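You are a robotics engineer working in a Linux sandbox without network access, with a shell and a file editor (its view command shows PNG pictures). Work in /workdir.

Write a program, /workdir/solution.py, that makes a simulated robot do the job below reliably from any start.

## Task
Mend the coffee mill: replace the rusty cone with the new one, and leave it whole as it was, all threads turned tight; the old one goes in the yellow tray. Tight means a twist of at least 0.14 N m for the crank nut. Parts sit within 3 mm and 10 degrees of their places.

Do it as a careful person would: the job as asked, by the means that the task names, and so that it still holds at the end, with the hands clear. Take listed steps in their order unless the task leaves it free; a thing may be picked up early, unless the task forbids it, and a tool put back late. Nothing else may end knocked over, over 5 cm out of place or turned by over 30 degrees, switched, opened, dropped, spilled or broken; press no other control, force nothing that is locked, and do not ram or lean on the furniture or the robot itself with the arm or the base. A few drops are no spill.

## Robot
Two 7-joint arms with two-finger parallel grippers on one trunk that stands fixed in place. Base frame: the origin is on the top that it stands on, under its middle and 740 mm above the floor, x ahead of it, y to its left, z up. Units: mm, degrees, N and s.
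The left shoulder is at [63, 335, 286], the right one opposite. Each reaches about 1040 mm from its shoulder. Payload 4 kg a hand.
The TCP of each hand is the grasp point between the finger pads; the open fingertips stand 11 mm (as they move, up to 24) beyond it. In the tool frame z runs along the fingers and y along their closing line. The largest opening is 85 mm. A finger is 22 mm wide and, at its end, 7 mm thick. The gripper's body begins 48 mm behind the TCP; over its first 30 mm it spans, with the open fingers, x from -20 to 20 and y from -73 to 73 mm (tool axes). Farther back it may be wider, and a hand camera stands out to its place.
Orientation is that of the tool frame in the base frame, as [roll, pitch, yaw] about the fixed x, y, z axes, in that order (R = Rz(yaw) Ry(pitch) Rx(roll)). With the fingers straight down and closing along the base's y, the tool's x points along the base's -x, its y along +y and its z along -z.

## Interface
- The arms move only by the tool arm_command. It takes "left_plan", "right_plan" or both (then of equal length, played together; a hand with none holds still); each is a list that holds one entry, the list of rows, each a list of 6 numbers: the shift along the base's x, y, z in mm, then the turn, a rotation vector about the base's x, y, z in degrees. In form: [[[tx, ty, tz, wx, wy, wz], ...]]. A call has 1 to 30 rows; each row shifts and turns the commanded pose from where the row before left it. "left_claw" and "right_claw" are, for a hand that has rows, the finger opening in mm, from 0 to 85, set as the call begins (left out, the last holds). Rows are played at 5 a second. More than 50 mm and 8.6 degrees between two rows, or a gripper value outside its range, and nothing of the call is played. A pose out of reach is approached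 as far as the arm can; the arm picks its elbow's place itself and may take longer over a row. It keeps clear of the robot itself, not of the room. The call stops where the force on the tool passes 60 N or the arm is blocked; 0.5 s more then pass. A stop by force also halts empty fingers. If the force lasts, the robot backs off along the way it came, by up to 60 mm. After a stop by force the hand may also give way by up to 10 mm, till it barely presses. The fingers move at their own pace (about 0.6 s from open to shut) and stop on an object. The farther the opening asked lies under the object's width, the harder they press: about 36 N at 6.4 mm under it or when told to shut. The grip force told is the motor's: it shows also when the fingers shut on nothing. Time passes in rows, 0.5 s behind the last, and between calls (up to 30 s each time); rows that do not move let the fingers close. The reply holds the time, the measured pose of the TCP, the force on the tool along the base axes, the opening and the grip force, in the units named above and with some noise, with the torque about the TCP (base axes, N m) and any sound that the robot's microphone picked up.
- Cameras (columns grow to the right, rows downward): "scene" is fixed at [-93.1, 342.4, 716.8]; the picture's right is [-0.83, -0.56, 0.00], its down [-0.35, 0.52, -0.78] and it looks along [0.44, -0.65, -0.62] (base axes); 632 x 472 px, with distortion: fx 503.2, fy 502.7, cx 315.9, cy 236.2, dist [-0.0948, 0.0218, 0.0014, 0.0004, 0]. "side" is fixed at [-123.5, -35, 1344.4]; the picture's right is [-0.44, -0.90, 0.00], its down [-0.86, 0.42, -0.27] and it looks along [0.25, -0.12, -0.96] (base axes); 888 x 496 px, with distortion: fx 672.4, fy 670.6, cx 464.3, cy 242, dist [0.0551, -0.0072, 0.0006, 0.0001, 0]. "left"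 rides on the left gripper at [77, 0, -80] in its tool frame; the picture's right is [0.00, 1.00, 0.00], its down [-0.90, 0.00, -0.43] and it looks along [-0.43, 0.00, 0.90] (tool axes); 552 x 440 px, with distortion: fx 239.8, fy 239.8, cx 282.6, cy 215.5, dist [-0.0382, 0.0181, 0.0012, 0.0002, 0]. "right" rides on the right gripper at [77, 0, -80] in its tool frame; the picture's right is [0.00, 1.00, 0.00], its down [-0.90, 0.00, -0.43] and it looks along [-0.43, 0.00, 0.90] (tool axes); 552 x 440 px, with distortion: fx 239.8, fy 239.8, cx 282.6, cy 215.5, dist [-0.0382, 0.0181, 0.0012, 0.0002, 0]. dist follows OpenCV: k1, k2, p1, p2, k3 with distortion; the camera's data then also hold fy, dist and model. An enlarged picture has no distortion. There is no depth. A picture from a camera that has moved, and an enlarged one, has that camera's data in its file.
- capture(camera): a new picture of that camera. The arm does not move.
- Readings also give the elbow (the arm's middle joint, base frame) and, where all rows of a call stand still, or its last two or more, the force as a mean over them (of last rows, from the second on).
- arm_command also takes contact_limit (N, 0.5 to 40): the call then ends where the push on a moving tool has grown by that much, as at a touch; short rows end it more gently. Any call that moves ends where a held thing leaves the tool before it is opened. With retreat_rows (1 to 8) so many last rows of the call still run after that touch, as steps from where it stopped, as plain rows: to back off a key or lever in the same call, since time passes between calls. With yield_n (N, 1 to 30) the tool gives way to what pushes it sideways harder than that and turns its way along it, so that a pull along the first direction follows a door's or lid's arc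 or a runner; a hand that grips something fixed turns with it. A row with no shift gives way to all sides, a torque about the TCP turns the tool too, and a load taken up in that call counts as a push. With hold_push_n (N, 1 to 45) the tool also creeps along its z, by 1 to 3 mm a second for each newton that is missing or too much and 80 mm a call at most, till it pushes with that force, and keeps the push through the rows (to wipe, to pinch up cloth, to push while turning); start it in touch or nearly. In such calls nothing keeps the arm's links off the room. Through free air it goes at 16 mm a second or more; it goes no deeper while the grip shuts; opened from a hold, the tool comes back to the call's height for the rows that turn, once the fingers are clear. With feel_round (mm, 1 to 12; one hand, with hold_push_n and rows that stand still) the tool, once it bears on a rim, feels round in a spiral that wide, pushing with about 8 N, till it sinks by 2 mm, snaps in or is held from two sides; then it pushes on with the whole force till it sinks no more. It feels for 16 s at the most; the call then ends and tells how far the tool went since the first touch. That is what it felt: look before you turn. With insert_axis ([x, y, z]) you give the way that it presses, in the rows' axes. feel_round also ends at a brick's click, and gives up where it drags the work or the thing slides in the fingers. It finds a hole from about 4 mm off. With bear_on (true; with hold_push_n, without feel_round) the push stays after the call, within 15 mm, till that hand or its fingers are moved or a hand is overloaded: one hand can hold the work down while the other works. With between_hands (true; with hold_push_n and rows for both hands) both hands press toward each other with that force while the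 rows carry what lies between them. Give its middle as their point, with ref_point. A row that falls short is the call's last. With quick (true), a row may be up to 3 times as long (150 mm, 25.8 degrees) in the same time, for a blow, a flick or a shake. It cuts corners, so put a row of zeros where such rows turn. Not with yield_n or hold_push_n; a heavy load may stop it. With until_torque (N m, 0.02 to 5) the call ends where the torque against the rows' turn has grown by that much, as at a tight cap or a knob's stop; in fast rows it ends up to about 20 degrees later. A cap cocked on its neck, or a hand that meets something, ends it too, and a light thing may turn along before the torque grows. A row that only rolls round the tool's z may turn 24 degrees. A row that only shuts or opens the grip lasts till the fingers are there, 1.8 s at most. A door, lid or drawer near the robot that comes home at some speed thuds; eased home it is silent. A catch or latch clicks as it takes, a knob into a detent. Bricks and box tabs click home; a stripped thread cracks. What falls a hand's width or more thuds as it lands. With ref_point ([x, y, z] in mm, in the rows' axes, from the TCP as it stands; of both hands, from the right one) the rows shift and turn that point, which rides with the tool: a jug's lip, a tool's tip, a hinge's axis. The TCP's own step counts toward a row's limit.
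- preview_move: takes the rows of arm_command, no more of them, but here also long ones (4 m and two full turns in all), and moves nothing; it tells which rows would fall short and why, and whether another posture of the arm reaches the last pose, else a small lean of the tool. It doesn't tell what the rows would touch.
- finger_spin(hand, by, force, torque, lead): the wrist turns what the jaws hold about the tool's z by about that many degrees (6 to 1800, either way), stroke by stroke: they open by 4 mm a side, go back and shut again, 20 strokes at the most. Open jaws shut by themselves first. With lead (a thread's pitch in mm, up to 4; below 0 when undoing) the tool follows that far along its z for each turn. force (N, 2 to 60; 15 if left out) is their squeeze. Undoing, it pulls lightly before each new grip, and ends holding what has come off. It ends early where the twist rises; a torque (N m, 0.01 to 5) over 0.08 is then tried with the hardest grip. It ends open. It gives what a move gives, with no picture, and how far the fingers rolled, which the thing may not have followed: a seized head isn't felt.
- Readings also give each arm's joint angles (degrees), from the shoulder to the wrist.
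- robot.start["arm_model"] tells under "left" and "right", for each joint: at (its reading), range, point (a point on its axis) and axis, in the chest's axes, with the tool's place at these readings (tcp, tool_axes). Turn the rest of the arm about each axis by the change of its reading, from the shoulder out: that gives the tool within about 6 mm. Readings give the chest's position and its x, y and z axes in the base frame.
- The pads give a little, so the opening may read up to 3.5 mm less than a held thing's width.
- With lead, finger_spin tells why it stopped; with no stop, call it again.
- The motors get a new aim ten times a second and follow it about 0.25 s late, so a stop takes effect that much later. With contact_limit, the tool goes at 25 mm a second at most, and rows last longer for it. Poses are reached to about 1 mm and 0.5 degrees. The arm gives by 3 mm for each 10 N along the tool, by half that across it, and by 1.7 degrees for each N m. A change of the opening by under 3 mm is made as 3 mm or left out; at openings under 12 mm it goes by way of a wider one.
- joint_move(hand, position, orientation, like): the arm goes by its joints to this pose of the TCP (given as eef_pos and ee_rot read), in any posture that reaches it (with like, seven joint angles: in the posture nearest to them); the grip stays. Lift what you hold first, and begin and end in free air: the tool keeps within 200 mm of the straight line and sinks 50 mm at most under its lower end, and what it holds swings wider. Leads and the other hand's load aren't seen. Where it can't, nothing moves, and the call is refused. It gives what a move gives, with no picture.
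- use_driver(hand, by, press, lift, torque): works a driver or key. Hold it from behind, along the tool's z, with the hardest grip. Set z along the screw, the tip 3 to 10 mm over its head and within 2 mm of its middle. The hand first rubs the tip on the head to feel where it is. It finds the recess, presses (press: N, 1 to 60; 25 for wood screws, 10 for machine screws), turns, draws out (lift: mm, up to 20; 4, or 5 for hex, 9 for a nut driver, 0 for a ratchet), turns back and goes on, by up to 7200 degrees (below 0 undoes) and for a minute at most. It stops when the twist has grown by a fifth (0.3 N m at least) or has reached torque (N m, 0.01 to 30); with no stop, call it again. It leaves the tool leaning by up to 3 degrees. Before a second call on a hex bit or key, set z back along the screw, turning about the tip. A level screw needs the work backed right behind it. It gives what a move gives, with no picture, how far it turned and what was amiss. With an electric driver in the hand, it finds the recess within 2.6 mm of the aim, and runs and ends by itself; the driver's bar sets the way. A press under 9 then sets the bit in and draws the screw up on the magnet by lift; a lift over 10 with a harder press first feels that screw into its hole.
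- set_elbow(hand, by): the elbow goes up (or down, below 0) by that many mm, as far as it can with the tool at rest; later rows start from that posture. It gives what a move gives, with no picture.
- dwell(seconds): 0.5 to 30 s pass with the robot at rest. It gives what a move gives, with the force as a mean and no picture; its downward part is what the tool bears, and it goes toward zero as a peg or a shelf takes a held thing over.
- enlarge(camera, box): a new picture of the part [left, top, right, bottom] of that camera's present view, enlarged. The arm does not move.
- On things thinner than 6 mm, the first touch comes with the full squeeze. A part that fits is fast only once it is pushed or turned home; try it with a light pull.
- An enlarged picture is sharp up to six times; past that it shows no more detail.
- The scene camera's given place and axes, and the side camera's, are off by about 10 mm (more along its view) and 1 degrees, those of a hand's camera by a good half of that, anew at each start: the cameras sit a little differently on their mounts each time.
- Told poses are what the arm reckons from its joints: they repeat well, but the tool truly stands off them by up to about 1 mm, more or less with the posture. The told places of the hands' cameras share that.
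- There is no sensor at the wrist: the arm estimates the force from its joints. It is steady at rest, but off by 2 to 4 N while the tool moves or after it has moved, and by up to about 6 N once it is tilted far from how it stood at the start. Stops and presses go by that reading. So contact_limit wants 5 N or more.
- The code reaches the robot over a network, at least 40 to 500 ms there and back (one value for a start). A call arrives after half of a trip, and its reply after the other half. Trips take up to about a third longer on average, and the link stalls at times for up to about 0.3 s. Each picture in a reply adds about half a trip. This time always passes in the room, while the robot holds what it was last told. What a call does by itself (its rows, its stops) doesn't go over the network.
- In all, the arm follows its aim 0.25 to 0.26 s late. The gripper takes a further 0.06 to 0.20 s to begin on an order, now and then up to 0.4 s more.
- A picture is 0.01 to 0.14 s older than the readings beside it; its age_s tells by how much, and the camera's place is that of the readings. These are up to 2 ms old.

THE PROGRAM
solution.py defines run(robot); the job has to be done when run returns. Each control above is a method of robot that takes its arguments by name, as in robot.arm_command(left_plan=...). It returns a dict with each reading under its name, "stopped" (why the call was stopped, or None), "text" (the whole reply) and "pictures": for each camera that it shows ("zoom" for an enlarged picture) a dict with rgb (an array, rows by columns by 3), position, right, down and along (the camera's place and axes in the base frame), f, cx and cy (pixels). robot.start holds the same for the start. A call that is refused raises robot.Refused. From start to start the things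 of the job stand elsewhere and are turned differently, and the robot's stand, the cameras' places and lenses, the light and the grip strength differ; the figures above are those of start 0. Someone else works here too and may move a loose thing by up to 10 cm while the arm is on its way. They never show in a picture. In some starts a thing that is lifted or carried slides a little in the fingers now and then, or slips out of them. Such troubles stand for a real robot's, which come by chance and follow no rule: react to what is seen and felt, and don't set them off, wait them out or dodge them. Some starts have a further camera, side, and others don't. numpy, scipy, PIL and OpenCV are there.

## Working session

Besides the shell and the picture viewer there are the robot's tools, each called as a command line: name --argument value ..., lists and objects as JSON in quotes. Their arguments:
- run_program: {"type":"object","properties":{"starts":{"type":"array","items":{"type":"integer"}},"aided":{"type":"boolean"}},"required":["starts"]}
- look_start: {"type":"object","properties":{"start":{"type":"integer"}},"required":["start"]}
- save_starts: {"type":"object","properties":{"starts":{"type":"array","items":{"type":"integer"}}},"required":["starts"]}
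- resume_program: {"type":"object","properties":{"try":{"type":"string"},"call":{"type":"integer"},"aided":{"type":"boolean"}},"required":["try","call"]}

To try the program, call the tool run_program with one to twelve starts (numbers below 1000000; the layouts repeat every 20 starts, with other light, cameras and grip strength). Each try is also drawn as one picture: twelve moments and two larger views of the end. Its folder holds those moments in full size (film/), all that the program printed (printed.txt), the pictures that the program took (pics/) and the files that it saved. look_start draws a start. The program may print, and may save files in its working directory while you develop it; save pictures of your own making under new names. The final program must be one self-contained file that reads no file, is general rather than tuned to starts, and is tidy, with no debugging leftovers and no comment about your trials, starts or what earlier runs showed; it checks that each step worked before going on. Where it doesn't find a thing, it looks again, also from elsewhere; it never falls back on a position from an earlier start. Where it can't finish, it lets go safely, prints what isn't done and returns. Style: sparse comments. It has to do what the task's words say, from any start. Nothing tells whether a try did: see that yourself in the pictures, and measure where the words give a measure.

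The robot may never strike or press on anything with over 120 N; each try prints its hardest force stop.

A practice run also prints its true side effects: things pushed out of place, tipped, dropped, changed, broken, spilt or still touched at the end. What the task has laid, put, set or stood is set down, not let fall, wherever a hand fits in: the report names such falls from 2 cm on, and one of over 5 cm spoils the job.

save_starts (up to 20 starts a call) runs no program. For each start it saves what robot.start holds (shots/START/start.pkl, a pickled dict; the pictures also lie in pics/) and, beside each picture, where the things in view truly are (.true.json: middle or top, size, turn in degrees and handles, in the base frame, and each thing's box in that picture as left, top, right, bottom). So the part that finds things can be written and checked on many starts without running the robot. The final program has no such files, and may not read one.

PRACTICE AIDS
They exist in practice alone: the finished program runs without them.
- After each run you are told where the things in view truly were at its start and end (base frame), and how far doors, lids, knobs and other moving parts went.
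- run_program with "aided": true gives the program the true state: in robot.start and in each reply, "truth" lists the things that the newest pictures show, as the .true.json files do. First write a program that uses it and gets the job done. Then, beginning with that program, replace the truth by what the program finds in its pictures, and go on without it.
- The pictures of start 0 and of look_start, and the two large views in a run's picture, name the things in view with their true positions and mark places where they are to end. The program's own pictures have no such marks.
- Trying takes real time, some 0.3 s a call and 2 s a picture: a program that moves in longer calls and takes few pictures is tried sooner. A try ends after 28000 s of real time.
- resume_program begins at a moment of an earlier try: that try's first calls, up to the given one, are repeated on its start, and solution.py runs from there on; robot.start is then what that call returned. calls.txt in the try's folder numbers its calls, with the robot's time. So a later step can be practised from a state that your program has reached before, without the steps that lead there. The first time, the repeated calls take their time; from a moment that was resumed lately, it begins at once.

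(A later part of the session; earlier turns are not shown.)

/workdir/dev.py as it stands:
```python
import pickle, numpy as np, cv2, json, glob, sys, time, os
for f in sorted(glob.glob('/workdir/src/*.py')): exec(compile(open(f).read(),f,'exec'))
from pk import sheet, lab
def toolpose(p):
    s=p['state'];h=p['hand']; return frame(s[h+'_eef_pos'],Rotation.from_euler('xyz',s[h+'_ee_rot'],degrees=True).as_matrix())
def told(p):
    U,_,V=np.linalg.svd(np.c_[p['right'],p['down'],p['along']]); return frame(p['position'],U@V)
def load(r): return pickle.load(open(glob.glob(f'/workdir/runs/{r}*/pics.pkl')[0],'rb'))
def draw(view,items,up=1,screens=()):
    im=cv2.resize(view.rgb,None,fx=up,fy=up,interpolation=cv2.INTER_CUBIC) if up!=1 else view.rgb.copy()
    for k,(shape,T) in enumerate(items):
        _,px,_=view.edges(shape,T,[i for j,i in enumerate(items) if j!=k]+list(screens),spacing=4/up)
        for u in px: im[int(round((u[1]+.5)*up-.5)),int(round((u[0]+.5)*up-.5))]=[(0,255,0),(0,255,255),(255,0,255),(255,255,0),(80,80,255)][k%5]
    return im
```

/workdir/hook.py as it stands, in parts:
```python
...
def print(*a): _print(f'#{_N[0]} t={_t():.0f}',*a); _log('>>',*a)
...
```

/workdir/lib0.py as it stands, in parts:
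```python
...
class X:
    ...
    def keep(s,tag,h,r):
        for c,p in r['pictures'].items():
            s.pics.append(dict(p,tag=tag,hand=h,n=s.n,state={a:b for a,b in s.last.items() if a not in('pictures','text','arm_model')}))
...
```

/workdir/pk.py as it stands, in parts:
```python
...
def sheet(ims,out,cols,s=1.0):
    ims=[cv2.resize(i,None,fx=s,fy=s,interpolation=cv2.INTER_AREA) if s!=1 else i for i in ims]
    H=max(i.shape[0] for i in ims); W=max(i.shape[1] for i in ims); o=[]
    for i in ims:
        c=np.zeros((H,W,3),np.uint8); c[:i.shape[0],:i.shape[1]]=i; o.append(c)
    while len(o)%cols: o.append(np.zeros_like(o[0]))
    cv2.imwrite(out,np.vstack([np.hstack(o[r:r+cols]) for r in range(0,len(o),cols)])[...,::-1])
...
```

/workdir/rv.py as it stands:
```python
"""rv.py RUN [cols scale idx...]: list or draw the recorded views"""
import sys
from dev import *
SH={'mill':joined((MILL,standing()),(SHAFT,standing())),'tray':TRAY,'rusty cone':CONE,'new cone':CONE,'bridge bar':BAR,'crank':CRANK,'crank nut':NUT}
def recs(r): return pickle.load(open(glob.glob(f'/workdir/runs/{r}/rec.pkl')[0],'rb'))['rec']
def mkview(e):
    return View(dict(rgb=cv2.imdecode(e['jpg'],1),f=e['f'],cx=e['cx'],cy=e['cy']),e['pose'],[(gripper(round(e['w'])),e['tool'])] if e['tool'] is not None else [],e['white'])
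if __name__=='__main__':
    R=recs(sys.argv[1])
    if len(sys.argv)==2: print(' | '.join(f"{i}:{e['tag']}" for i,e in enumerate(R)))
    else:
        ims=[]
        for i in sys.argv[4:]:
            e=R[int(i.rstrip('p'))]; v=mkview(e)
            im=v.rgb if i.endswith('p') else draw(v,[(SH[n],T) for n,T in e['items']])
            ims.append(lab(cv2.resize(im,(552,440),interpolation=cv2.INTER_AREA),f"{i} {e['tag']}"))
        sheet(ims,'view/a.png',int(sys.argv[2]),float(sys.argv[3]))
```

run_program --starts '[2,15,16,17,18,19,23,26,28,30,32,33]' --aided true

```text
start 2: the program ran to its end; ended at 1179 s after 953 calls; force stops 0; side effects: none; picture: runs/017_start2/film.png
truly, at the start (base frame, mm): coffee mill middle [133.0, -117.0, 63.0], turned -89.0 degrees; new cone middle [38.0, 156.0, 17.0], turned -170.0 degrees; bridge bar middle [133.0, -117.0, 93.0], turned -89.0 degrees; mill crank middle [93.0, -118.0, 121.0], turned -179.0 degrees; crank nut middle [133.0, -117.0, 125.0], turned -89.0 degrees; rusty cone middle [133.0, -117.0, 67.0], turned -89.0 degrees; scrap top [297.0, -26.0, 4.0], turned -56.0 degrees; leaflet middle [473.0, 154.0, 133.0], turned -63.0 degrees; yellow tray middle [297.0, -26.0, 11.0], turned -56.0 degrees
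truly, at the end (base frame, mm): coffee mill middle [133.0, -117.0, 63.0], turned -89.0 degrees; new cone middle [274.0, -157.0, 17.0], turned -69.0 degrees; bridge bar middle [272.0, -191.0, 9.0], turned -15.0 degrees; mill crank middle [320.0, -51.0, 11.0], turned -52.0 degrees; crank nut middle [149.0, -128.0, 74.0], turned 68.0 degrees; rusty cone middle [133.0, -117.0, 67.0], turned -96.0 degrees; scrap top [296.0, -25.0, 4.0], turned -56.0 degrees; yellow tray middle [296.0, -25.0, 11.0], turned -56.0 degrees
0 z [50.0, 83.0] axis 2
#643 t=850 trouble the fingers met something on the way to the rusty cone
#654 t=862 trouble the fingers met something on the way to the rusty cone
#663 t=872 trouble the fingers met something on the way to the rusty cone
#674 t=883 trouble the fingers met something on the way to the rusty cone
#685 t=895 trouble the fingers met something on the way to the rusty cone
#695 t=905 trouble the fingers met something on the way to the rusty cone
#696 t=905 DROP rusty cone mill=True r=-1 z=50 -> off 2 tilt 0 z [50.0, 83.0] axis 2
#732 t=946 Trouble: the fingers met something on the way to the rusty cone.
#741 t=955 Trouble: the fingers met something on the way to the rusty cone.
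#750 t=965 Trouble: the fingers met something on the way to the rusty cone.
#759 t=974 Trouble: the fingers met something on the way to the rusty cone.
#769 t=985 Trouble: the fingers met something on the way to the rusty cone.
#778 t=994 Trouble: the fingers met something on the way to the rusty cone.
#788 t=1005 Trouble: the fingers met something on the way to the rusty cone.
#797 t=1014 Trouble: the fingers met something on the way to the rusty cone.
#806 t=1024 Trouble: the fingers met something on the way to the rusty cone.
#816 t=1034 Trouble: the fingers met something on the way to the rusty cone.
#825 t=1044 Trouble: the fingers met something on the way to the rusty cone.
#835 t=1054 Trouble: the fingers met something on the way to the rusty cone.
#846 t=1066 Trouble: the fingers met something on the way to the rusty cone.
#855 t=1076 Trouble: the fingers met something on the way to the rusty cone.
#864 t=1085 Trouble: the fingers met something on the way to the rusty cone.
#873 t=1094 Trouble: the fingers met something on the way to the rusty cone.
#882 t=1104 Trouble: the fingers met something on the way to the rusty cone.
#893 t=1116 Trouble: the fingers met something on the way to the rusty cone.
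#902 t=1125 Trouble: the fingers met something on the way to the rusty cone.
#911 t=1134 Trouble: the fingers met something on the way to the rusty cone.
#922 t=1146 Trouble: the fingers met something on the way to the rusty cone.
#931 t=1155 Trouble: the fingers met something on the way to the rusty cone.
#940 t=1165 Trouble: the fingers met something on the way to the rusty cone.
#951 t=1176 Trouble: the fingers met something on the way to the rusty cone.
#951 t=1176 Stopping, as the rusty cone could not be put in its place. Not done: drops.
real 1157 cpu 68

start 15: the program ran to its end; ended at 523 s after 431 calls; force stops 0; side effects: cm cone old was dropped, not set down; picture: runs/017_start15/film.png
truly, at the start (base frame, mm): coffee mill middle [213.0, -10.0, 63.0], turned -45.0 degrees; new cone middle [322.0, 158.0, 17.0], turned 131.0 degrees; bridge bar middle [213.0, -10.0, 93.0], turned -45.0 degrees; mill crank middle [185.0, -38.0, 121.0], turned -135.0 degrees; crank nut middle [213.0, -10.0, 125.0], turned -45.0 degrees; rusty cone middle [213.0, -10.0, 67.0], turned -45.0 degrees; scrap top [242.0, -205.0, 4.0], turned -119.0 degrees; leaflet middle [530.0, -159.0, 133.0], turned -108.0 degrees; yellow tray middle [242.0, -205.0, 11.0], turned -119.0 degrees; fondue lid middle [497.0, 242.0, 15.0], turned -90.0 degrees
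truly, at the end (base frame, mm): coffee mill middle [213.0, -10.0, 63.0], turned -45.0 degrees; new cone middle [333.0, -90.0, 17.0], turned 27.0 degrees; bridge bar middle [374.0, 140.0, 9.0], turned -58.0 degrees; mill crank middle [295.0, 56.0, 24.0], turned 19.0 degrees; crank nut middle [156.0, -127.0, 10.0], turned 34.0 degrees; rusty cone middle [196.0, -29.0, 83.0], turned -49.0 degrees; scrap top [242.0, -205.0, 4.0], turned -119.0 degrees; yellow tray middle [242.0, -205.0, 11.0], turned -119.0 degrees; leaflet middle [530.0, -159.0, 133.0], turned -108.0 degrees
#36 t=32 Done: survey.
#50 t=67 Done: study.
#66 t=87 DROP new cone mill=False r=0 z=90 -> off 2 tilt 0 z [0.0, 33.0] axis 145
#82 t=109 DROP new cone mill=False r=0 z=117 -> off 34 tilt 0 z [0.0, 33.0] axis 156
#98 t=129 DROP new cone mill=False r=0 z=121 -> off 19 tilt 0 z [0.0, 33.0] axis 126
#115 t=149 DROP new cone mill=False r=0 z=60 -> off 1 tilt 0 z [0.0, 33.0] axis 144
#225 t=314 DROP crank nut mill=False r=0 z=53 -> off 33 tilt 180 z [0.0, 21.0] axis 129
#271 t=363 DROP crank mill=False r=0 z=66 -> off 88 tilt 2 z [-3.0, 41.0] axis 172
#288 t=384 DROP crank mill=False r=0 z=89 -> off 58 tilt 2 z [-3.0, 41.0] axis 153
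#304 t=400 DROP crank mill=False r=0 z=126 -> off 81 tilt 9 z [-3.0, 51.0] axis 105
#346 t=442 DROP bridge bar mill=False r=0 z=84 -> off 2 tilt 0 z [0.0, 18.0] axis 229
#362 t=457 DROP bridge bar mill=False r=0 z=86 -> off 21 tilt 90 z [0.0, 18.0] axis 220
#405 t=504 DROP rusty cone mill=True r=8 z=153 -> off 17 tilt 64 z [58.0, 107.0] axis 25
#429 t=520 Done: drops.
real 626 cpu 33

start 16: the program ran to its end; ended at 518 s after 442 calls; force stops 0; side effects: none; picture: runs/017_start16/film.png
truly, at the start (base frame, mm): coffee mill middle [229.0, 3.0, 63.0], turned -56.0 degrees; new cone middle [176.0, 190.0, 17.0], turned 8.0 degrees; bridge bar middle [229.0, 3.0, 93.0], turned -56.0 degrees; mill crank middle [196.0, -19.0, 121.0], turned -146.0 degrees; crank nut middle [229.0, 3.0, 125.0], turned -56.0 degrees; rusty cone middle [229.0, 3.0, 67.0], turned -56.0 degrees; scrap top [380.0, -82.0, 4.0], turned -82.0 degrees; leaflet middle [507.0, 159.0, 133.0], turned -57.0 degrees; yellow tray middle [380.0, -82.0, 11.0], turned -82.0 degrees; splash guard middle [360.0, 448.0, 12.0], turned -45.0 degrees; fondue lid middle [251.0, 381.0, 15.0], turned -45.0 degrees
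truly, at the end (base frame, mm): coffee mill middle [229.0, 3.0, 63.0], turned -56.0 degrees; new cone middle [170.0, 143.0, 17.0], turned 66.0 degrees; bridge bar middle [229.0, 3.0, 93.0], turned -56.0 degrees; mill crank middle [195.0, -20.0, 118.0], turned -146.0 degrees; crank nut middle [208.0, 31.0, 111.0], turned 167.0 degrees; rusty cone middle [229.0, 3.0, 67.0], turned -56.0 degrees; scrap top [380.0, -82.0, 4.0], turned -82.0 degrees; yellow tray middle [380.0, -82.0, 11.0], turned -82.0 degrees; leaflet middle [507.0, 159.0, 133.0], turned -57.0 degrees
#35 t=35 Done: survey.
#51 t=75 Done: study.
#67 t=96 DROP new cone mill=False r=0 z=75 -> off 1 tilt 0 z [0.0, 33.0] axis 151
#84 t=114 DROP new cone mill=False r=0 z=99 -> off 0 tilt 0 z [0.0, 33.0] axis 152
#100 t=131 DROP new cone mill=False r=0 z=89 -> off 1 tilt 0 z [0.0, 33.0] axis 151
#118 t=151 DROP new cone mill=False r=0 z=114 -> off 1 tilt 0 z [0.0, 33.0] axis 152
#230 t=316 DROP crank nut mill=True r=1 z=153 -> off 1 tilt 0 z [120.0, 141.0] axis 0
#270 t=354 trouble the crank nut sticks on the shaft
#283 t=368 trouble the fingers did not close on the crank nut
#295 t=381 trouble the fingers did not close on the crank nut
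#307 t=394 trouble the fingers did not close on the crank nut
#319 t=406 trouble the fingers did not close on the crank nut
#331 t=419 trouble the fingers did not close on the crank nut
#332 t=419 DROP crank nut mill=True r=-1 z=120 -> off 31 tilt 90 z [93.0, 128.0] axis 31
#366 t=452 trouble the fingers met something on the way to the crank
#375 t=460 trouble the fingers met something on the way to the crank
#386 t=470 trouble the fingers met something on the way to the crank
#395 t=479 trouble the fingers met something on the way to the crank
#404 t=487 trouble the fingers met something on the way to the crank
#415 t=497 trouble the fingers met something on the way to the crank
#416 t=497 DROP crank mill=True r=-1 z=102 -> off 2 tilt 6 z [93.0, 144.0] axis 41
#440 t=514 Done: drops.
real 590 cpu 35

start 17: the program ran to its end; ended at 982 s after 931 calls; force stops 0; side effects: cm crank was dropped, not set down; cm cone was dropped, not set down; picture: runs/017_start17/film.png
truly, at the start (base frame, mm): coffee mill middle [260.0, 17.0, 63.0], turned 22.0 degrees; new cone middle [209.0, 183.0, 17.0], turned 51.0 degrees; bridge bar middle [260.0, 17.0, 93.0], turned 22.0 degrees; mill crank middle [275.0, -20.0, 121.0], turned -67.0 degrees; crank nut middle [260.0, 17.0, 125.0], turned 22.0 degrees; rusty cone middle [260.0, 17.0, 67.0], turned 22.0 degrees; scrap top [406.0, -62.0, 4.0], turned -45.0 degrees; leaflet middle [556.0, 121.0, 133.0], turned -63.0 degrees; yellow tray middle [406.0, -62.0, 11.0], turned -45.0 degrees; fondue lid middle [251.0, 381.0, 15.0], turned -45.0 degrees; splash guard middle [360.0, 448.0, 12.0], turned -45.0 degrees
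truly, at the end (base frame, mm): coffee mill middle [260.0, 17.0, 63.0], turned 22.0 degrees; new cone middle [221.0, 156.0, 17.0], turned 82.0 degrees; bridge bar middle [354.0, 121.0, 9.0], turned 38.0 degrees; mill crank middle [226.0, 169.0, 12.0], turned -164.0 degrees; crank nut middle [253.0, 36.0, 77.0], turned 38.0 degrees; rusty cone middle [260.0, 16.0, 67.0], turned 39.0 degrees; scrap top [406.0, -62.0, 4.0], turned -45.0 degrees; yellow tray middle [406.0, -62.0, 11.0], turned -45.0 degrees; leaflet middle [556.0, 121.0, 133.0], turned -63.0 degrees; fondue lid middle [251.0, 381.0, 15.0], turned -45.0 degrees
z=49 -> off 1 tilt 0 z [50.0, 83.0] axis 0
#620 t=704 trouble the fingers met something on the way to the rusty cone
#629 t=712 trouble the fingers met something on the way to the rusty cone
#640 t=722 trouble the fingers met something on the way to the rusty cone
#649 t=730 trouble the fingers met something on the way to the rusty cone
#658 t=738 trouble the fingers met something on the way to the rusty cone
#667 t=746 trouble the fingers met something on the way to the rusty cone
#668 t=746 DROP rusty cone mill=True r=-1 z=50 -> off 1 tilt 0 z [50.0, 83.0] axis 1
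#701 t=776 Trouble: the fingers met something on the way to the rusty cone.
#710 t=784 Trouble: the fingers met something on the way to the rusty cone.
#720 t=793 Trouble: the fingers met something on the way to the rusty cone.
#731 t=803 Trouble: the fingers met something on the way to the rusty cone.
#742 t=813 Trouble: the fingers met something on the way to the rusty cone.
#751 t=821 Trouble: the fingers met something on the way to the rusty cone.
#761 t=830 Trouble: the fingers met something on the way to the rusty cone.
#770 t=838 Trouble: the fingers met something on the way to the rusty cone.
#781 t=847 Trouble: the fingers met something on the way to the rusty cone.
#791 t=856 Trouble: the fingers met something on the way to the rusty cone.
#800 t=864 Trouble: the fingers met something on the way to the rusty cone.
#809 t=872 Trouble: the fingers met something on the way to the rusty cone.
#819 t=881 Trouble: the fingers met something on the way to the rusty cone.
#828 t=889 Trouble: the fingers met something on the way to the rusty cone.
#839 t=899 Trouble: the fingers met something on the way to the rusty cone.
#850 t=909 Trouble: the fingers met something on the way to the rusty cone.
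#861 t=919 Trouble: the fingers met something on the way to the rusty cone.
#871 t=928 Trouble: the fingers met something on the way to the rusty cone.
#880 t=936 Trouble: the fingers met something on the way to the rusty cone.
#889 t=944 Trouble: the fingers met something on the way to the rusty cone.
#899 t=953 Trouble: the fingers met something on the way to the rusty cone.
#908 t=961 Trouble: the fingers met something on the way to the rusty cone.
#919 t=971 Trouble: the fingers met something on the way to the rusty cone.
#929 t=980 Trouble: the fingers met something on the way to the rusty cone.
#929 t=980 Stopping, as the rusty cone could not be put in its place. Not done: drops.
real 1051 cpu 66

start 18: the program ran to its end; ended at 426 s after 337 calls; force stops 0; side effects: cm crank was dropped, not set down; cm cone was dropped, not set down; picture: runs/017_start18/film.png
truly, at the start (base frame, mm): coffee mill middle [217.0, 109.0, 63.0], turned -34.0 degrees; new cone middle [322.0, 11.0, 17.0], turned 99.0 degrees; bridge bar middle [217.0, 109.0, 93.0], turned -34.0 degrees; mill crank middle [195.0, 75.0, 121.0], turned -124.0 degrees; crank nut middle [217.0, 109.0, 125.0], turned -34.0 degrees; rusty cone middle [217.0, 109.0, 67.0], turned -34.0 degrees; scrap top [371.0, -118.0, 4.0], turned -47.0 degrees; yellow tray middle [371.0, -118.0, 11.0], turned -47.0 degrees; leaflet middle [523.0, 175.0, 133.0], turned -64.0 degrees
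truly, at the end (base frame, mm): coffee mill middle [217.0, 108.0, 63.0], turned -34.0 degrees; new cone middle [317.0, 7.0, 17.0], turned 120.0 degrees; bridge bar middle [321.0, 168.0, 9.0], turned -10.0 degrees; mill crank middle [312.0, 106.0, 12.0], turned -104.0 degrees; crank nut middle [215.0, 89.0, 74.0], turned -146.0 degrees; rusty cone middle [217.0, 109.0, 67.0], turned -35.0 degrees; scrap top [371.0, -118.0, 4.0], turned -47.0 degrees; fondue lid middle [251.0, 381.0, 15.0], turned -45.0 degrees; leaflet middle [523.0, 175.0, 133.0], turned -64.0 degrees; yellow fondue fork middle [126.0, 478.0, 15.0], turned 45.0 degrees; splash guard middle [360.0, 448.0, 12.0], turned -45.0 degrees; white fondue fork middle [151.0, 503.0, 15.0], turned 45.0 degrees; yellow tray middle [371.0, -118.0, 11.0], turned -47.0 degrees; blue fondue fork middle [177.0, 528.0, 15.0], turned 45.0 degrees; fork rest middle [169.0, 512.0, 6.0], turned -45.0 degrees; green fondue fork middle [202.0, 554.0, 15.0], turned 45.0 degrees
#44 t=30 Done: survey.
#60 t=76 Done: study.
#76 t=96 DROP new cone mill=False r=0 z=115 -> off 2 tilt 0 z [0.0, 33.0] axis 145
#95 t=115 DROP new cone mill=False r=0 z=100 -> off 4 tilt 0 z [0.0, 33.0] axis 147
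#111 t=134 DROP new cone mill=False r=0 z=146 -> off 2 tilt 0 z [0.0, 33.0] axis 140
#129 t=153 DROP new cone mill=False r=0 z=140 -> off 2 tilt 0 z [0.0, 33.0] axis 142
#251 t=336 DROP crank nut mill=True r=14 z=148 -> off 10 tilt 123 z [53.0, 96.0] axis 19
#295 t=382 DROP crank mill=False r=0 z=124 -> off 105 tilt 77 z [-7.0, 31.0] axis 86
#335 t=424 Stopping, as the bridge bar slipped out of the fingers. Not done: drops.
real 543 cpu 33

start 19: the program ran to its end; ended at 640 s after 610 calls; force stops 0; side effects: cm cone old was dropped, not set down; picture: runs/017_start19/film.png
truly, at the start (base frame, mm): coffee mill middle [216.0, -29.0, 63.0], turned -101.0 degrees; new cone middle [324.0, 170.0, 17.0], turned -120.0 degrees; bridge bar middle [217.0, -29.0, 93.0], turned -101.0 degrees; mill crank middle [177.0, -22.0, 121.0], turned 169.0 degrees; crank nut middle [216.0, -29.0, 125.0], turned -101.0 degrees; rusty cone middle [217.0, -29.0, 67.0], turned -101.0 degrees; scrap top [264.0, -215.0, 4.0], turned -86.0 degrees; leaflet middle [523.0, -126.0, 133.0], turned -102.0 degrees; fondue lid middle [497.0, 242.0, 15.0], turned -90.0 degrees; splash guard middle [622.0, 212.0, 12.0], turned -90.0 degrees; yellow fondue fork middle [476.0, 399.0, 15.0], turned 0.0 degrees; white fondue fork middle [512.0, 399.0, 15.0], turned 0.0 degrees; yellow tray middle [264.0, -215.0, 11.0], turned -86.0 degrees; blue fondue fork middle [548.0, 399.0, 15.0], turned 0.0 degrees; green fondue fork middle [584.0, 399.0, 15.0], turned 0.0 degrees; fork rest middle [532.0, 392.0, 6.0], turned -90.0 degrees
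truly, at the end (base frame, mm): coffee mill middle [216.0, -29.0, 63.0], turned -101.0 degrees; new cone middle [235.0, -21.0, 87.0], turned -169.0 degrees; bridge bar middle [316.0, 91.0, 9.0], turned 160.0 degrees; mill crank middle [220.0, -169.0, 23.0], turned 141.0 degrees; crank nut middle [321.0, -43.0, 10.0], turned 71.0 degrees; rusty cone middle [96.0, -149.0, 17.0], turned 128.0 degrees; scrap top [276.0, -221.0, 4.0], turned -89.0 degrees; yellow tray middle [276.0, -221.0, 11.0], turned -89.0 degrees; leaflet middle [523.0, -126.0, 133.0], turned -102.0 degrees; fondue lid middle [497.0, 242.0, 15.0], turned -90.0 degrees
#35 t=29 Done: survey.
#51 t=66 Done: study.
#148 t=205 DROP crank nut mill=False r=0 z=74 -> off 80 tilt 0 z [0.0, 21.0] axis 238
#167 t=231 DROP crank nut mill=False r=0 z=94 -> off 44 tilt 180 z [0.0, 21.0] axis 106
#214 t=278 DROP crank mill=False r=0 z=101 -> off 82 tilt 2 z [-3.0, 41.0] axis 159
#224 t=286 trouble the fingers met something on the way to the crank
#235 t=294 trouble the fingers met something on the way to the crank
#246 t=303 trouble the fingers met something on the way to the crank
#257 t=312 trouble the fingers met something on the way to the crank
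#266 t=319 trouble the fingers met something on the way to the crank
#275 t=326 trouble the fingers met something on the way to the crank
#276 t=326 DROP crank mill=False r=-1 z=-2 -> off 2 tilt 2 z [-3.0, 41.0] axis 159
#286 t=334 trouble the fingers met something on the way to the crank
#303 t=349 DROP crank mill=False r=0 z=141 -> off 122 tilt 82 z [-7.0, 54.0] axis 139
#347 t=392 DROP bridge bar mill=False r=0 z=73 -> off 1 tilt 0 z [0.0, 18.0] axis 199
#366 t=418 DROP bridge bar mill=False r=0 z=128 -> off 2 tilt 0 z [0.0, 18.0] axis 157
#382 t=432 DROP bridge bar mill=False r=0 z=80 -> off 1 tilt 0 z [0.0, 18.0] axis 157
#400 t=446 DROP bridge bar mill=False r=0 z=61 -> off 1 tilt 0 z [0.0, 18.0] axis 157
#418 t=468 DROP rusty cone mill=False r=0 z=106 -> off 2 tilt 0 z [0.0, 33.0] axis 154
#434 t=484 DROP rusty cone mill=False r=0 z=106 -> off 2 tilt 0 z [0.0, 33.0] axis 170
#441 t=488 Looking for the rusty cone.
#449 t=493 trouble the rusty cone was not where it had been
#465 t=513 DROP rusty cone mill=False r=0 z=124 -> off 2 tilt 0 z [0.0, 33.0] axis 169
#485 t=535 DROP rusty cone mill=False r=0 z=101 -> off 1 tilt 0 z [0.0, 33.0] axis 169
#502 t=554 DROP new cone mill=True r=1 z=149 -> off 1 tilt 0 z [50.0, 83.0] axis 0
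#543 t=589 DROP new cone mill=True r=2 z=143 -> off 2 tilt 0 z [50.0, 83.0] axis 1
#584 t=624 DROP new cone mill=True r=39 z=143 -> off 18 tilt 37 z [62.0, 112.0] axis 21
#608 t=637 Done: drops.
real 744 cpu 44

start 23: the program ran to its end; ended at 113 s after 91 calls; force stops 0; side effects: none; picture: runs/017_start23/film.png
truly, at the start (base frame, mm): coffee mill middle [263.0, 25.0, 63.0], turned -63.0 degrees; new cone middle [111.0, 118.0, 17.0], turned -72.0 degrees; bridge bar middle [263.0, 25.0, 93.0], turned -63.0 degrees; mill crank middle [227.0, 7.0, 121.0], turned -153.0 degrees; crank nut middle [263.0, 25.0, 125.0], turned -63.0 degrees; rusty cone middle [263.0, 25.0, 67.0], turned -63.0 degrees; scrap top [438.0, -78.0, 4.0], turned -41.0 degrees; leaflet middle [534.0, 143.0, 133.0], turned -65.0 degrees; yellow tray middle [438.0, -78.0, 11.0], turned -41.0 degrees; fondue lid middle [251.0, 381.0, 15.0], turned -45.0 degrees; splash guard middle [360.0, 448.0, 12.0], turned -45.0 degrees
truly, at the end (base frame, mm): coffee mill middle [263.0, 25.0, 63.0], turned -63.0 degrees; new cone middle [148.0, 127.0, 17.0], turned -82.0 degrees; bridge bar middle [263.0, 25.0, 93.0], turned -63.0 degrees; mill crank middle [227.0, 7.0, 121.0], turned -153.0 degrees; crank nut middle [263.0, 25.0, 125.0], turned -63.0 degrees; rusty cone middle [263.0, 25.0, 67.0], turned -63.0 degrees; scrap top [438.0, -78.0, 4.0], turned -41.0 degrees; fondue lid middle [251.0, 381.0, 15.0], turned -45.0 degrees; yellow fondue fork middle [126.0, 478.0, 15.0], turned 45.0 degrees; leaflet middle [534.0, 143.0, 133.0], turned -65.0 degrees; white fondue fork middle [151.0, 503.0, 15.0], turned 45.0 degrees; yellow tray middle [438.0, -78.0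, 11.0], turned -41.0 degrees; splash guard middle [360.0, 448.0, 12.0], turned -45.0 degrees; blue fondue fork middle [177.0, 528.0, 15.0], turned 45.0 degrees; fork rest middle [169.0, 512.0, 6.0], turned -45.0 degrees
#44 t=31 Done: survey.
#60 t=75 Done: study.
#76 t=96 DROP new cone mill=False r=0 z=87 -> off 2 tilt 0 z [0.0, 33.0] axis 156
#89 t=110 Stopping, as the new cone slipped out of the fingers. Not done: drops.
real 175 cpu 23

start 26: the program ran to its end; ended at 426 s after 373 calls; force stops 0; side effects: cm cone was dropped, not set down; cm crank was dropped, not set down; picture: runs/017_start26/film.png
truly, at the start (base frame, mm): coffee mill middle [158.0, -118.0, 63.0], turned -122.0 degrees; new cone middle [289.0, -61.0, 17.0], turned 124.0 degrees; bridge bar middle [158.0, -118.0, 93.0], turned -122.0 degrees; mill crank middle [124.0, -97.0, 121.0], turned 149.0 degrees; crank nut middle [158.0, -118.0, 125.0], turned -122.0 degrees; rusty cone middle [158.0, -118.0, 67.0], turned -122.0 degrees; scrap top [218.0, -373.0, 4.0], turned -103.0 degrees; splash guard middle [572.0, 12.0, 12.0], turned -90.0 degrees; fondue lid middle [447.0, 42.0, 15.0], turned -90.0 degrees; leaflet middle [487.0, -315.0, 133.0], turned -107.0 degrees; green fondue fork middle [534.0, 199.0, 15.0], turned 0.0 degrees; blue fondue fork middle [498.0, 199.0, 15.0], turned 0.0 degrees; fondue pot middle [652.0, 147.0, 28.0], turned -90.0 degrees; white fondue fork middle [462.0, 199.0, 15.0], turned 0.0 degrees; yellow fondue fork middle [426.0, 199.0, 15.0], turned 0.0 degrees; fork rest middle [482.0, 192.0, 6.0], turned -90.0 degrees
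truly, at the end (base frame, mm): coffee mill middle [158.0, -118.0, 63.0], turned -122.0 degrees; new cone middle [257.0, -18.0, 17.0], turned 146.0 degrees; bridge bar middle [409.0, -12.0, 9.0], turned -65.0 degrees; mill crank middle [315.0, -203.0, 19.0], turned 66.0 degrees; crank nut middle [104.0, -283.0, 11.0], turned 73.0 degrees; rusty cone middle [158.0, -118.0, 67.0], turned -122.0 degrees; scrap top [218.0, -373.0, 4.0], turned -103.0 degrees; fondue lid middle [446.0, 42.0, 15.0], turned -90.0 degrees; yellow fondue fork middle [426.0, 199.0, 15.0], turned 0.0 degrees; white fondue fork middle [462.0, 199.0, 15.0], turned 0.0 degrees; splash guard middle [572.0, 12.0, 12.0], turned -90.0 degrees; blue fondue fork middle [498.0, 199.0, 15.0], turned 0.0 degrees; fork rest middle [482.0, 192.0, 6.0], turned -90.0 degrees; green fondue fork middle [534.0, 199.0, 15.0], turned 0.0 degrees; leaflet middle [487.0, -315.0, 133.0], turned -107.0 degrees; fondue pot middle [652.0, 147.0, 28.0], turned -90.0 degrees
#40 t=32 Done: survey.
#56 t=76 Done: study.
#72 t=96 DROP new cone mill=False r=0 z=69 -> off 1 tilt 0 z [0.0, 33.0] axis 160
#88 t=112 DROP new cone mill=False r=0 z=115 -> off 1 tilt 0 z [0.0, 33.0] axis 143
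#105 t=128 DROP new cone mill=False r=0 z=71 -> off 2 tilt 0 z [0.0, 33.0] axis 143
#123 t=146 DROP new cone mill=False r=0 z=54 -> off 1 tilt 0 z [0.0, 33.0] axis 141
#230 t=308 DROP crank nut mill=True r=19 z=152 -> off 156 tilt 159 z [-5.0, 27.0] axis 173
#242 t=308 trouble the left arm has no clear way
#254 t=308 trouble the left arm has no clear way
#266 t=308 trouble the left arm has no clear way
#284 t=335 DROP crank mill=False r=0 z=98 -> off 76 tilt 2 z [-3.0, 41.0] axis 164
#301 t=352 DROP crank mill=False r=0 z=153 -> off 113 tilt 2 z [-3.0, 41.0] axis 175
#320 t=372 DROP crank mill=False r=0 z=61 -> off 44 tilt 2 z [-3.0, 41.0] axis 162
#337 t=388 DROP crank mill=False r=0 z=127 -> off 104 tilt 2 z [-3.0, 41.0] axis 178
#355 t=409 DROP bridge bar mill=False r=0 z=79 -> off 1 tilt 0 z [0.0, 18.0] axis 206
#371 t=424 DROP bridge bar mill=False r=0 z=94 -> off 72 tilt 0 z [0.0, 18.0] axis 273
#371 t=424 Stopping, as no hand can get at the bridge bar. Not done: drops.
real 516 cpu 30

start 28: the program ran to its end; ended at 143 s after 125 calls; force stops 0; side effects: none; picture: runs/017_start28/film.png
truly, at the start (base frame, mm): coffee mill middle [158.0, -54.0, 63.0], turned -105.0 degrees; new cone middle [290.0, 0.0, 17.0], turned -104.0 degrees; bridge bar middle [158.0, -54.0, 93.0], turned -105.0 degrees; mill crank middle [119.0, -44.0, 121.0], turned 166.0 degrees; crank nut middle [158.0, -54.0, 125.0], turned -105.0 degrees; rusty cone middle [158.0, -54.0, 67.0], turned -105.0 degrees; scrap top [309.0, -286.0, 4.0], turned -92.0 degrees; leaflet middle [543.0, -193.0, 133.0], turned -105.0 degrees; splash guard middle [622.0, 112.0, 12.0], turned -90.0 degrees; fondue lid middle [497.0, 142.0, 15.0], turned -90.0 degrees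; yellow tray middle [309.0, -286.0, 11.0], turned -92.0 degrees; blue fondue fork middle [548.0, 299.0, 15.0], turned 0.0 degrees; white fondue fork middle [512.0, 299.0, 15.0], turned 0.0 degrees; green fondue fork middle [584.0, 299.0, 15.0], turned 0.0 degrees; yellow fondue fork middle [476.0, 299.0, 15.0], turned 0.0 degrees; fondue pot middle [702.0, 247.0, 28.0], turned -90.0 degrees
truly, at the end (base frame, mm): coffee mill middle [158.0, -54.0, 63.0], turned -105.0 degrees; new cone middle [306.0, -75.0, 17.0], turned 147.0 degrees; bridge bar middle [158.0, -54.0, 93.0], turned -105.0 degrees; mill crank middle [119.0, -44.0, 121.0], turned 166.0 degrees; crank nut middle [158.0, -54.0, 125.0], turned -105.0 degrees; rusty cone middle [158.0, -54.0, 67.0], turned -105.0 degrees; scrap top [309.0, -286.0, 4.0], turned -92.0 degrees; leaflet middle [543.0, -193.0, 133.0], turned -105.0 degrees; yellow tray middle [309.0, -286.0, 11.0], turned -92.0 degrees; fondue lid middle [497.0, 142.0, 15.0], turned -90.0 degrees; splash guard middle [622.0, 112.0, 12.0], turned -90.0 degrees; yellow fondue fork middle [476.0, 299.0, 15.0], turned 0.0 degrees
#40 t=30 Done: survey.
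#55 t=72 Done: study.
#72 t=92 DROP new cone mill=False r=0 z=140 -> off 4 tilt 0 z [0.0, 33.0] axis 136
#90 t=111 DROP new cone mill=False r=0 z=92 -> off 2 tilt 0 z [0.0, 33.0] axis 143
#108 t=127 DROP new cone mill=False r=0 z=124 -> off 9 tilt 0 z [0.0, 33.0] axis 150
#123 t=141 Stopping, as the new cone slipped out of the fingers. Not done: drops.
real 209 cpu 26

start 30: the program ran to its end; ended at 81 s after 64 calls; force stops 0; side effects: none; picture: runs/017_start30/film.png
truly, at the start (base frame, mm): coffee mill middle [191.0, -62.0, 63.0], turned -101.0 degrees; new cone middle [271.0, 176.0, 17.0], turned -89.0 degrees; bridge bar middle [191.0, -62.0, 93.0], turned -101.0 degrees; mill crank middle [152.0, -55.0, 121.0], turned 170.0 degrees; crank nut middle [191.0, -62.0, 125.0], turned -101.0 degrees; rusty cone middle [191.0, -62.0, 67.0], turned -101.0 degrees; scrap top [193.0, -234.0, 4.0], turned -108.0 degrees; leaflet middle [457.0, -178.0, 133.0], turned -105.0 degrees; yellow tray middle [193.0, -234.0, 11.0], turned -108.0 degrees; fondue lid middle [447.0, 192.0, 15.0], turned -90.0 degrees; splash guard middle [572.0, 162.0, 12.0], turned -90.0 degrees; white fondue fork middle [462.0, 349.0, 15.0], turned 0.0 degrees
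truly, at the end (base frame, mm): coffee mill middle [191.0, -62.0, 63.0], turned -101.0 degrees; new cone middle [273.0, 77.0, 17.0], turned -103.0 degrees; bridge bar middle [191.0, -62.0, 93.0], turned -101.0 degrees; mill crank middle [152.0, -55.0, 121.0], turned 170.0 degrees; crank nut middle [191.0, -62.0, 125.0], turned -101.0 degrees; rusty cone middle [191.0, -62.0, 67.0], turned -101.0 degrees; scrap top [193.0, -234.0, 4.0], turned -108.0 degrees; fondue lid middle [447.0, 192.0, 15.0], turned -90.0 degrees; leaflet middle [457.0, -178.0, 133.0], turned -105.0 degrees; yellow fondue fork middle [426.0, 349.0, 15.0], turned 0.0 degrees; white fondue fork middle [462.0, 349.0, 15.0], turned 0.0 degrees; splash guard middle [572.0, 162.0, 12.0], turned -90.0 degrees; yellow tray middle [193.0, -234.0, 11.0], turned -108.0 degrees; blue fondue fork middle [498.0, 349.0, 15.0], turned 0.0 degrees; fork rest middle [482.0, 342.0, 6.0], turned -90.0 degrees; green fondue fork middle [534.0, 349.0, 15.0], turned 0.0 degrees
#35 t=28 Done: survey.
#50 t=63 Done: study.
#62 t=79 Stopping, as the new cone slipped out of the fingers. Not done: drops.
real 123 cpu 17

start 32: the program ran to its end; ended at 499 s after 464 calls; force stops 0; side effects: cm cone old was dropped, not set down; cm cone was dropped, not set down; cm bridge was dropped, not set down; picture: runs/017_start32/film.png
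truly, at the start (base frame, mm): coffee mill middle [180.0, 47.0, 63.0], turned -118.0 degrees; new cone middle [307.0, 212.0, 17.0], turned 58.0 degrees; bridge bar middle [180.0, 47.0, 93.0], turned -118.0 degrees; mill crank middle [145.0, 66.0, 121.0], turned 152.0 degrees; crank nut middle [180.0, 47.0, 125.0], turned -118.0 degrees; rusty cone middle [180.0, 47.0, 67.0], turned -118.0 degrees; scrap top [193.0, -123.0, 4.0], turned -61.0 degrees; leaflet middle [443.0, -107.0, 133.0], turned -107.0 degrees; fondue lid middle [397.0, 242.0, 15.0], turned -90.0 degrees; yellow fondue fork middle [376.0, 399.0, 15.0], turned 0.0 degrees; white fondue fork middle [412.0, 399.0, 15.0], turned 0.0 degrees; blue fondue fork middle [448.0, 399.0, 15.0], turned 0.0 degrees; green fondue fork middle [484.0, 399.0, 15.0], turned 0.0 degrees; splash guard middle [522.0, 212.0, 12.0], turned -90.0 degrees; fork rest middle [432.0, 392.0, 6.0], turned -90.0 degrees; fondue pot middle [602.0, 347.0, 28.0], turned -90.0 degrees
truly, at the end (base frame, mm): coffee mill middle [180.0, 47.0, 63.0], turned -118.0 degrees; new cone middle [259.0, 167.0, 17.0], turned 17.0 degrees; bridge bar middle [321.0, 86.0, 9.0], turned -100.0 degrees; mill crank middle [160.0, 181.0, 12.0], turned -94.0 degrees; crank nut middle [88.0, 41.0, 10.0], turned 76.0 degrees; rusty cone middle [195.0, 32.0, 87.0], turned -118.0 degrees; scrap top [193.0, -123.0, 4.0], turned -61.0 degrees; yellow tray middle [193.0, -123.0, 11.0], turned -61.0 degrees; leaflet middle [443.0, -107.0, 133.0], turned -107.0 degrees; fondue lid middle [397.0, 242.0, 15.0], turned -90.0 degrees; yellow fondue fork middle [376.0, 399.0, 15.0], turned 0.0 degrees; splash guard middle [522.0, 212.0, 12.0], turned -90.0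 degrees
#40 t=30 Done: survey.
#56 t=73 Done: study.
#73 t=99 DROP new cone mill=False r=0 z=147 -> off 1 tilt 0 z [0.0, 33.0] axis 144
#89 t=116 DROP new cone mill=False r=0 z=76 -> off 1 tilt 0 z [0.0, 33.0] axis 145
#108 t=136 DROP new cone mill=False r=0 z=160 -> off 1 tilt 0 z [0.0, 33.0] axis 144
#125 t=155 DROP new cone mill=False r=0 z=128 -> off 1 tilt 0 z [0.0, 33.0] axis 144
#232 t=313 DROP crank nut mill=True r=4 z=154 -> off 88 tilt 180 z [0.0, 21.0] axis 92
#244 t=313 trouble the right arm has no clear way
#256 t=313 trouble the right arm has no clear way
#268 t=313 trouble the right arm has no clear way
#285 t=333 DROP crank mill=True r=1 z=159 -> off 116 tilt 77 z [-7.0, 31.0] axis 136
#328 t=374 DROP bridge bar mill=False r=0 z=131 -> off 1 tilt 0 z [0.0, 18.0] axis 145
#346 t=391 DROP bridge bar mill=False r=0 z=60 -> off 1 tilt 0 z [0.0, 18.0] axis 141
#364 t=410 DROP bridge bar mill=False r=0 z=148 -> off 1 tilt 0 z [0.0, 18.0] axis 141
#380 t=425 DROP bridge bar mill=False r=0 z=59 -> off 1 tilt 0 z [0.0, 18.0] axis 146
#397 t=444 DROP rusty cone mill=True r=2 z=150 -> off 1 tilt 0 z [50.0, 83.0] axis 0
#438 t=481 DROP rusty cone mill=True r=36 z=142 -> off 15 tilt 38 z [60.0, 114.0] axis 21
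#462 t=496 Done: drops.
real 640 cpu 38

start 33: the program ran to its end; ended at 501 s after 376 calls; force stops 0; side effects: cm cone was dropped, not set down; picture: runs/017_start33/film.png
truly, at the start (base frame, mm): coffee mill middle [204.0, 135.0, 63.0], turned -33.0 degrees; new cone middle [217.0, -4.0, 17.0], turned -96.0 degrees; bridge bar middle [204.0, 135.0, 93.0], turned -33.0 degrees; mill crank middle [183.0, 101.0, 121.0], turned -123.0 degrees; crank nut middle [204.0, 135.0, 125.0], turned -33.0 degrees; rusty cone middle [204.0, 135.0, 67.0], turned -33.0 degrees; scrap top [222.0, -157.0, 4.0], turned -95.0 degrees; leaflet middle [472.0, -55.0, 133.0], turned -106.0 degrees; yellow tray middle [222.0, -157.0, 11.0], turned -95.0 degrees; fondue lid middle [447.0, 292.0, 15.0], turned -90.0 degrees
truly, at the end (base frame, mm): coffee mill middle [204.0, 135.0, 63.0], turned -33.0 degrees; new cone middle [307.0, 34.0, 17.0], turned -40.0 degrees; bridge bar middle [205.0, 135.0, 104.0], turned -25.0 degrees; mill crank middle [364.0, 210.0, 12.0], turned -89.0 degrees; crank nut middle [189.0, 120.0, 78.0], turned -104.0 degrees; rusty cone middle [205.0, 136.0, 67.0], turned -32.0 degrees; scrap top [222.0, -157.0, 4.0], turned -95.0 degrees; leaflet middle [472.0, -55.0, 133.0], turned -106.0 degrees; yellow tray middle [222.0, -157.0, 11.0], turned -95.0 degrees; fondue lid middle [447.0, 292.0, 15.0], turned -90.0 degrees; yellow fondue fork middle [426.0, 449.0, 15.0], turned 0.0 degrees
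#44 t=35 Done: survey.
#59 t=83 Done: study.
#77 t=109 DROP new cone mill=False r=0 z=141 -> off 2 tilt 0 z [0.0, 33.0] axis 145
#93 t=128 DROP new cone mill=False r=0 z=146 -> off 2 tilt 0 z [0.0, 33.0] axis 142
#109 t=148 DROP new cone mill=False r=0 z=151 -> off 1 tilt 0 z [0.0, 33.0] axis 142
#125 t=168 DROP new cone mill=False r=0 z=119 -> off 3 tilt 0 z [0.0, 33.0] axis 145
#231 t=344 DROP crank nut mill=True r=36 z=146 -> off 19 tilt 13 z [64.0, 92.0] axis 22
#272 t=393 DROP crank mill=False r=0 z=113 -> off 103 tilt 2 z [-3.0, 41.0] axis 151
#280 t=402 Looking for the crank.
#288 t=405 trouble the crank was not where it had been
#306 t=430 DROP crank mill=False r=0 z=70 -> off 55 tilt 77 z [-7.0, 31.0] axis 176
#349 t=473 DROP bridge bar mill=True r=1 z=141 -> off 2 tilt 0 z [95.0, 113.0] axis 1
#374 t=496 Done: drops.
real 596 cpu 36
```

```bash
cd /workdir; cat > dd.py <<'E'
from rv import *
def alldrops():
    out=[]
    for f in sorted(glob.glob('runs/01[67]_*/drops.pkl')): out+=pickle.load(open(f,'rb'))
    return out
if __name__=='__main__':
    D=alldrops(); keep=[]; seen=set()
    for d in D:
        t=d['truth']; key=(d['start'],d['part'],t['tilt'],tuple(np.round(np.array(t['centre'])/5)))
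        if key in seen or not d['views']: continue
        seen.add(key); keep.append(d)
    pickle.dump(keep,open('drops_all.pkl','wb'))
    for i,d in enumerate(keep):
        t=d['truth']; m=d['views'][0]['world']['mill']
        print(i,d['start'],d['part'],t['tilt'],t['foot_top_z'],'axis',round(np.linalg.norm(np.array(t['centre'][:2])-m[:2,3])),len(d['views']),end=' | ')
E
python dd.py; python - <<'E'
from rv import *
D=pickle.load(open('drops_all.pkl','rb'))
ims=[lab(cv2.resize(cv2.imdecode(d['views'][1]['jpg'],1),(276,220),interpolation=cv2.INTER_AREA),f"{i} t{d['truth']['tilt']}") for i,d in enumerate(D)]
sheet(ims,'view/a.png',7,1.0)
E
```

```text
0 11 crank nut 180 [0.0, 21.0] axis 98 6 | 1 11 crank 77 [-7.0, 31.0] axis 206 6 | 2 11 bridge bar 90 [0.0, 18.0] axis 219 6 | 3 13 new cone 106 [-14.0, 39.0] axis 122 4 | 4 13 crank nut 122 [55.0, 93.0] axis 19 6 | 5 13 crank 77 [-7.0, 31.0] axis 227 6 | 6 13 bridge bar 15 [84.0, 106.0] axis 26 6 | 7 14 crank nut 128 [53.0, 96.0] axis 21 6 | 8 15 crank nut 180 [0.0, 21.0] axis 129 6 | 9 15 crank 9 [-3.0, 51.0] axis 105 6 | 10 15 bridge bar 90 [0.0, 18.0] axis 220 6 | 11 15 rusty cone 64 [58.0, 107.0] axis 25 6 | 12 16 crank nut 0 [120.0, 141.0] axis 0 6 | 13 16 crank nut 90 [93.0, 128.0] axis 31 6 | 14 16 crank 6 [93.0, 144.0] axis 41 6 | 15 17 crank nut 5 [66.0, 89.0] axis 22 6 | 16 17 crank 77 [-7.0, 31.0] axis 156 6 | 17 17 bridge bar 180 [0.0, 18.0] axis 141 6 | 18 17 rusty cone 0 [50.0, 83.0] axis 1 6 | 19 18 crank nut 123 [53.0, 96.0] axis 19 6 | 20 18 crank 77 [-7.0, 31.0] axis 86 6 | 21 19 crank nut 180 [0.0, 21.0] axis 106 6 | 22 19 crank 82 [-7.0, 54.0] axis 139 6 | 23 19 new cone 0 [50.0, 83.0] axis 0 6 | 24 19 new cone 37 [62.0, 112.0] axis 21 6 | 25 2 crank nut 113 [53.0, 95.0] axis 19 6 | 26 2 crank 163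 [-23.0, 44.0] axis 199 6 | 27 2 bridge bar 180 [0.0, 18.0] axis 157 6 | 28 2 rusty cone 0 [50.0, 83.0] axis 1 6 | 29 2 rusty cone 0 [50.0, 83.0] axis 1 6 | 30 32 crank 77 [-7.0, 31.0] axis 136 6 | 31 32 rusty cone 0 [50.0, 83.0] axis 0 6 | 32 32 rusty cone 38 [60.0, 114.0] axis 21 6 | 33 33 crank nut 13 [64.0, 92.0] axis 22 6 | 34 33 crank 77 [-7.0, 31.0] axis 176 6 | 35 33 bridge bar 0 [95.0, 113.0] axis 1 6 | 
```

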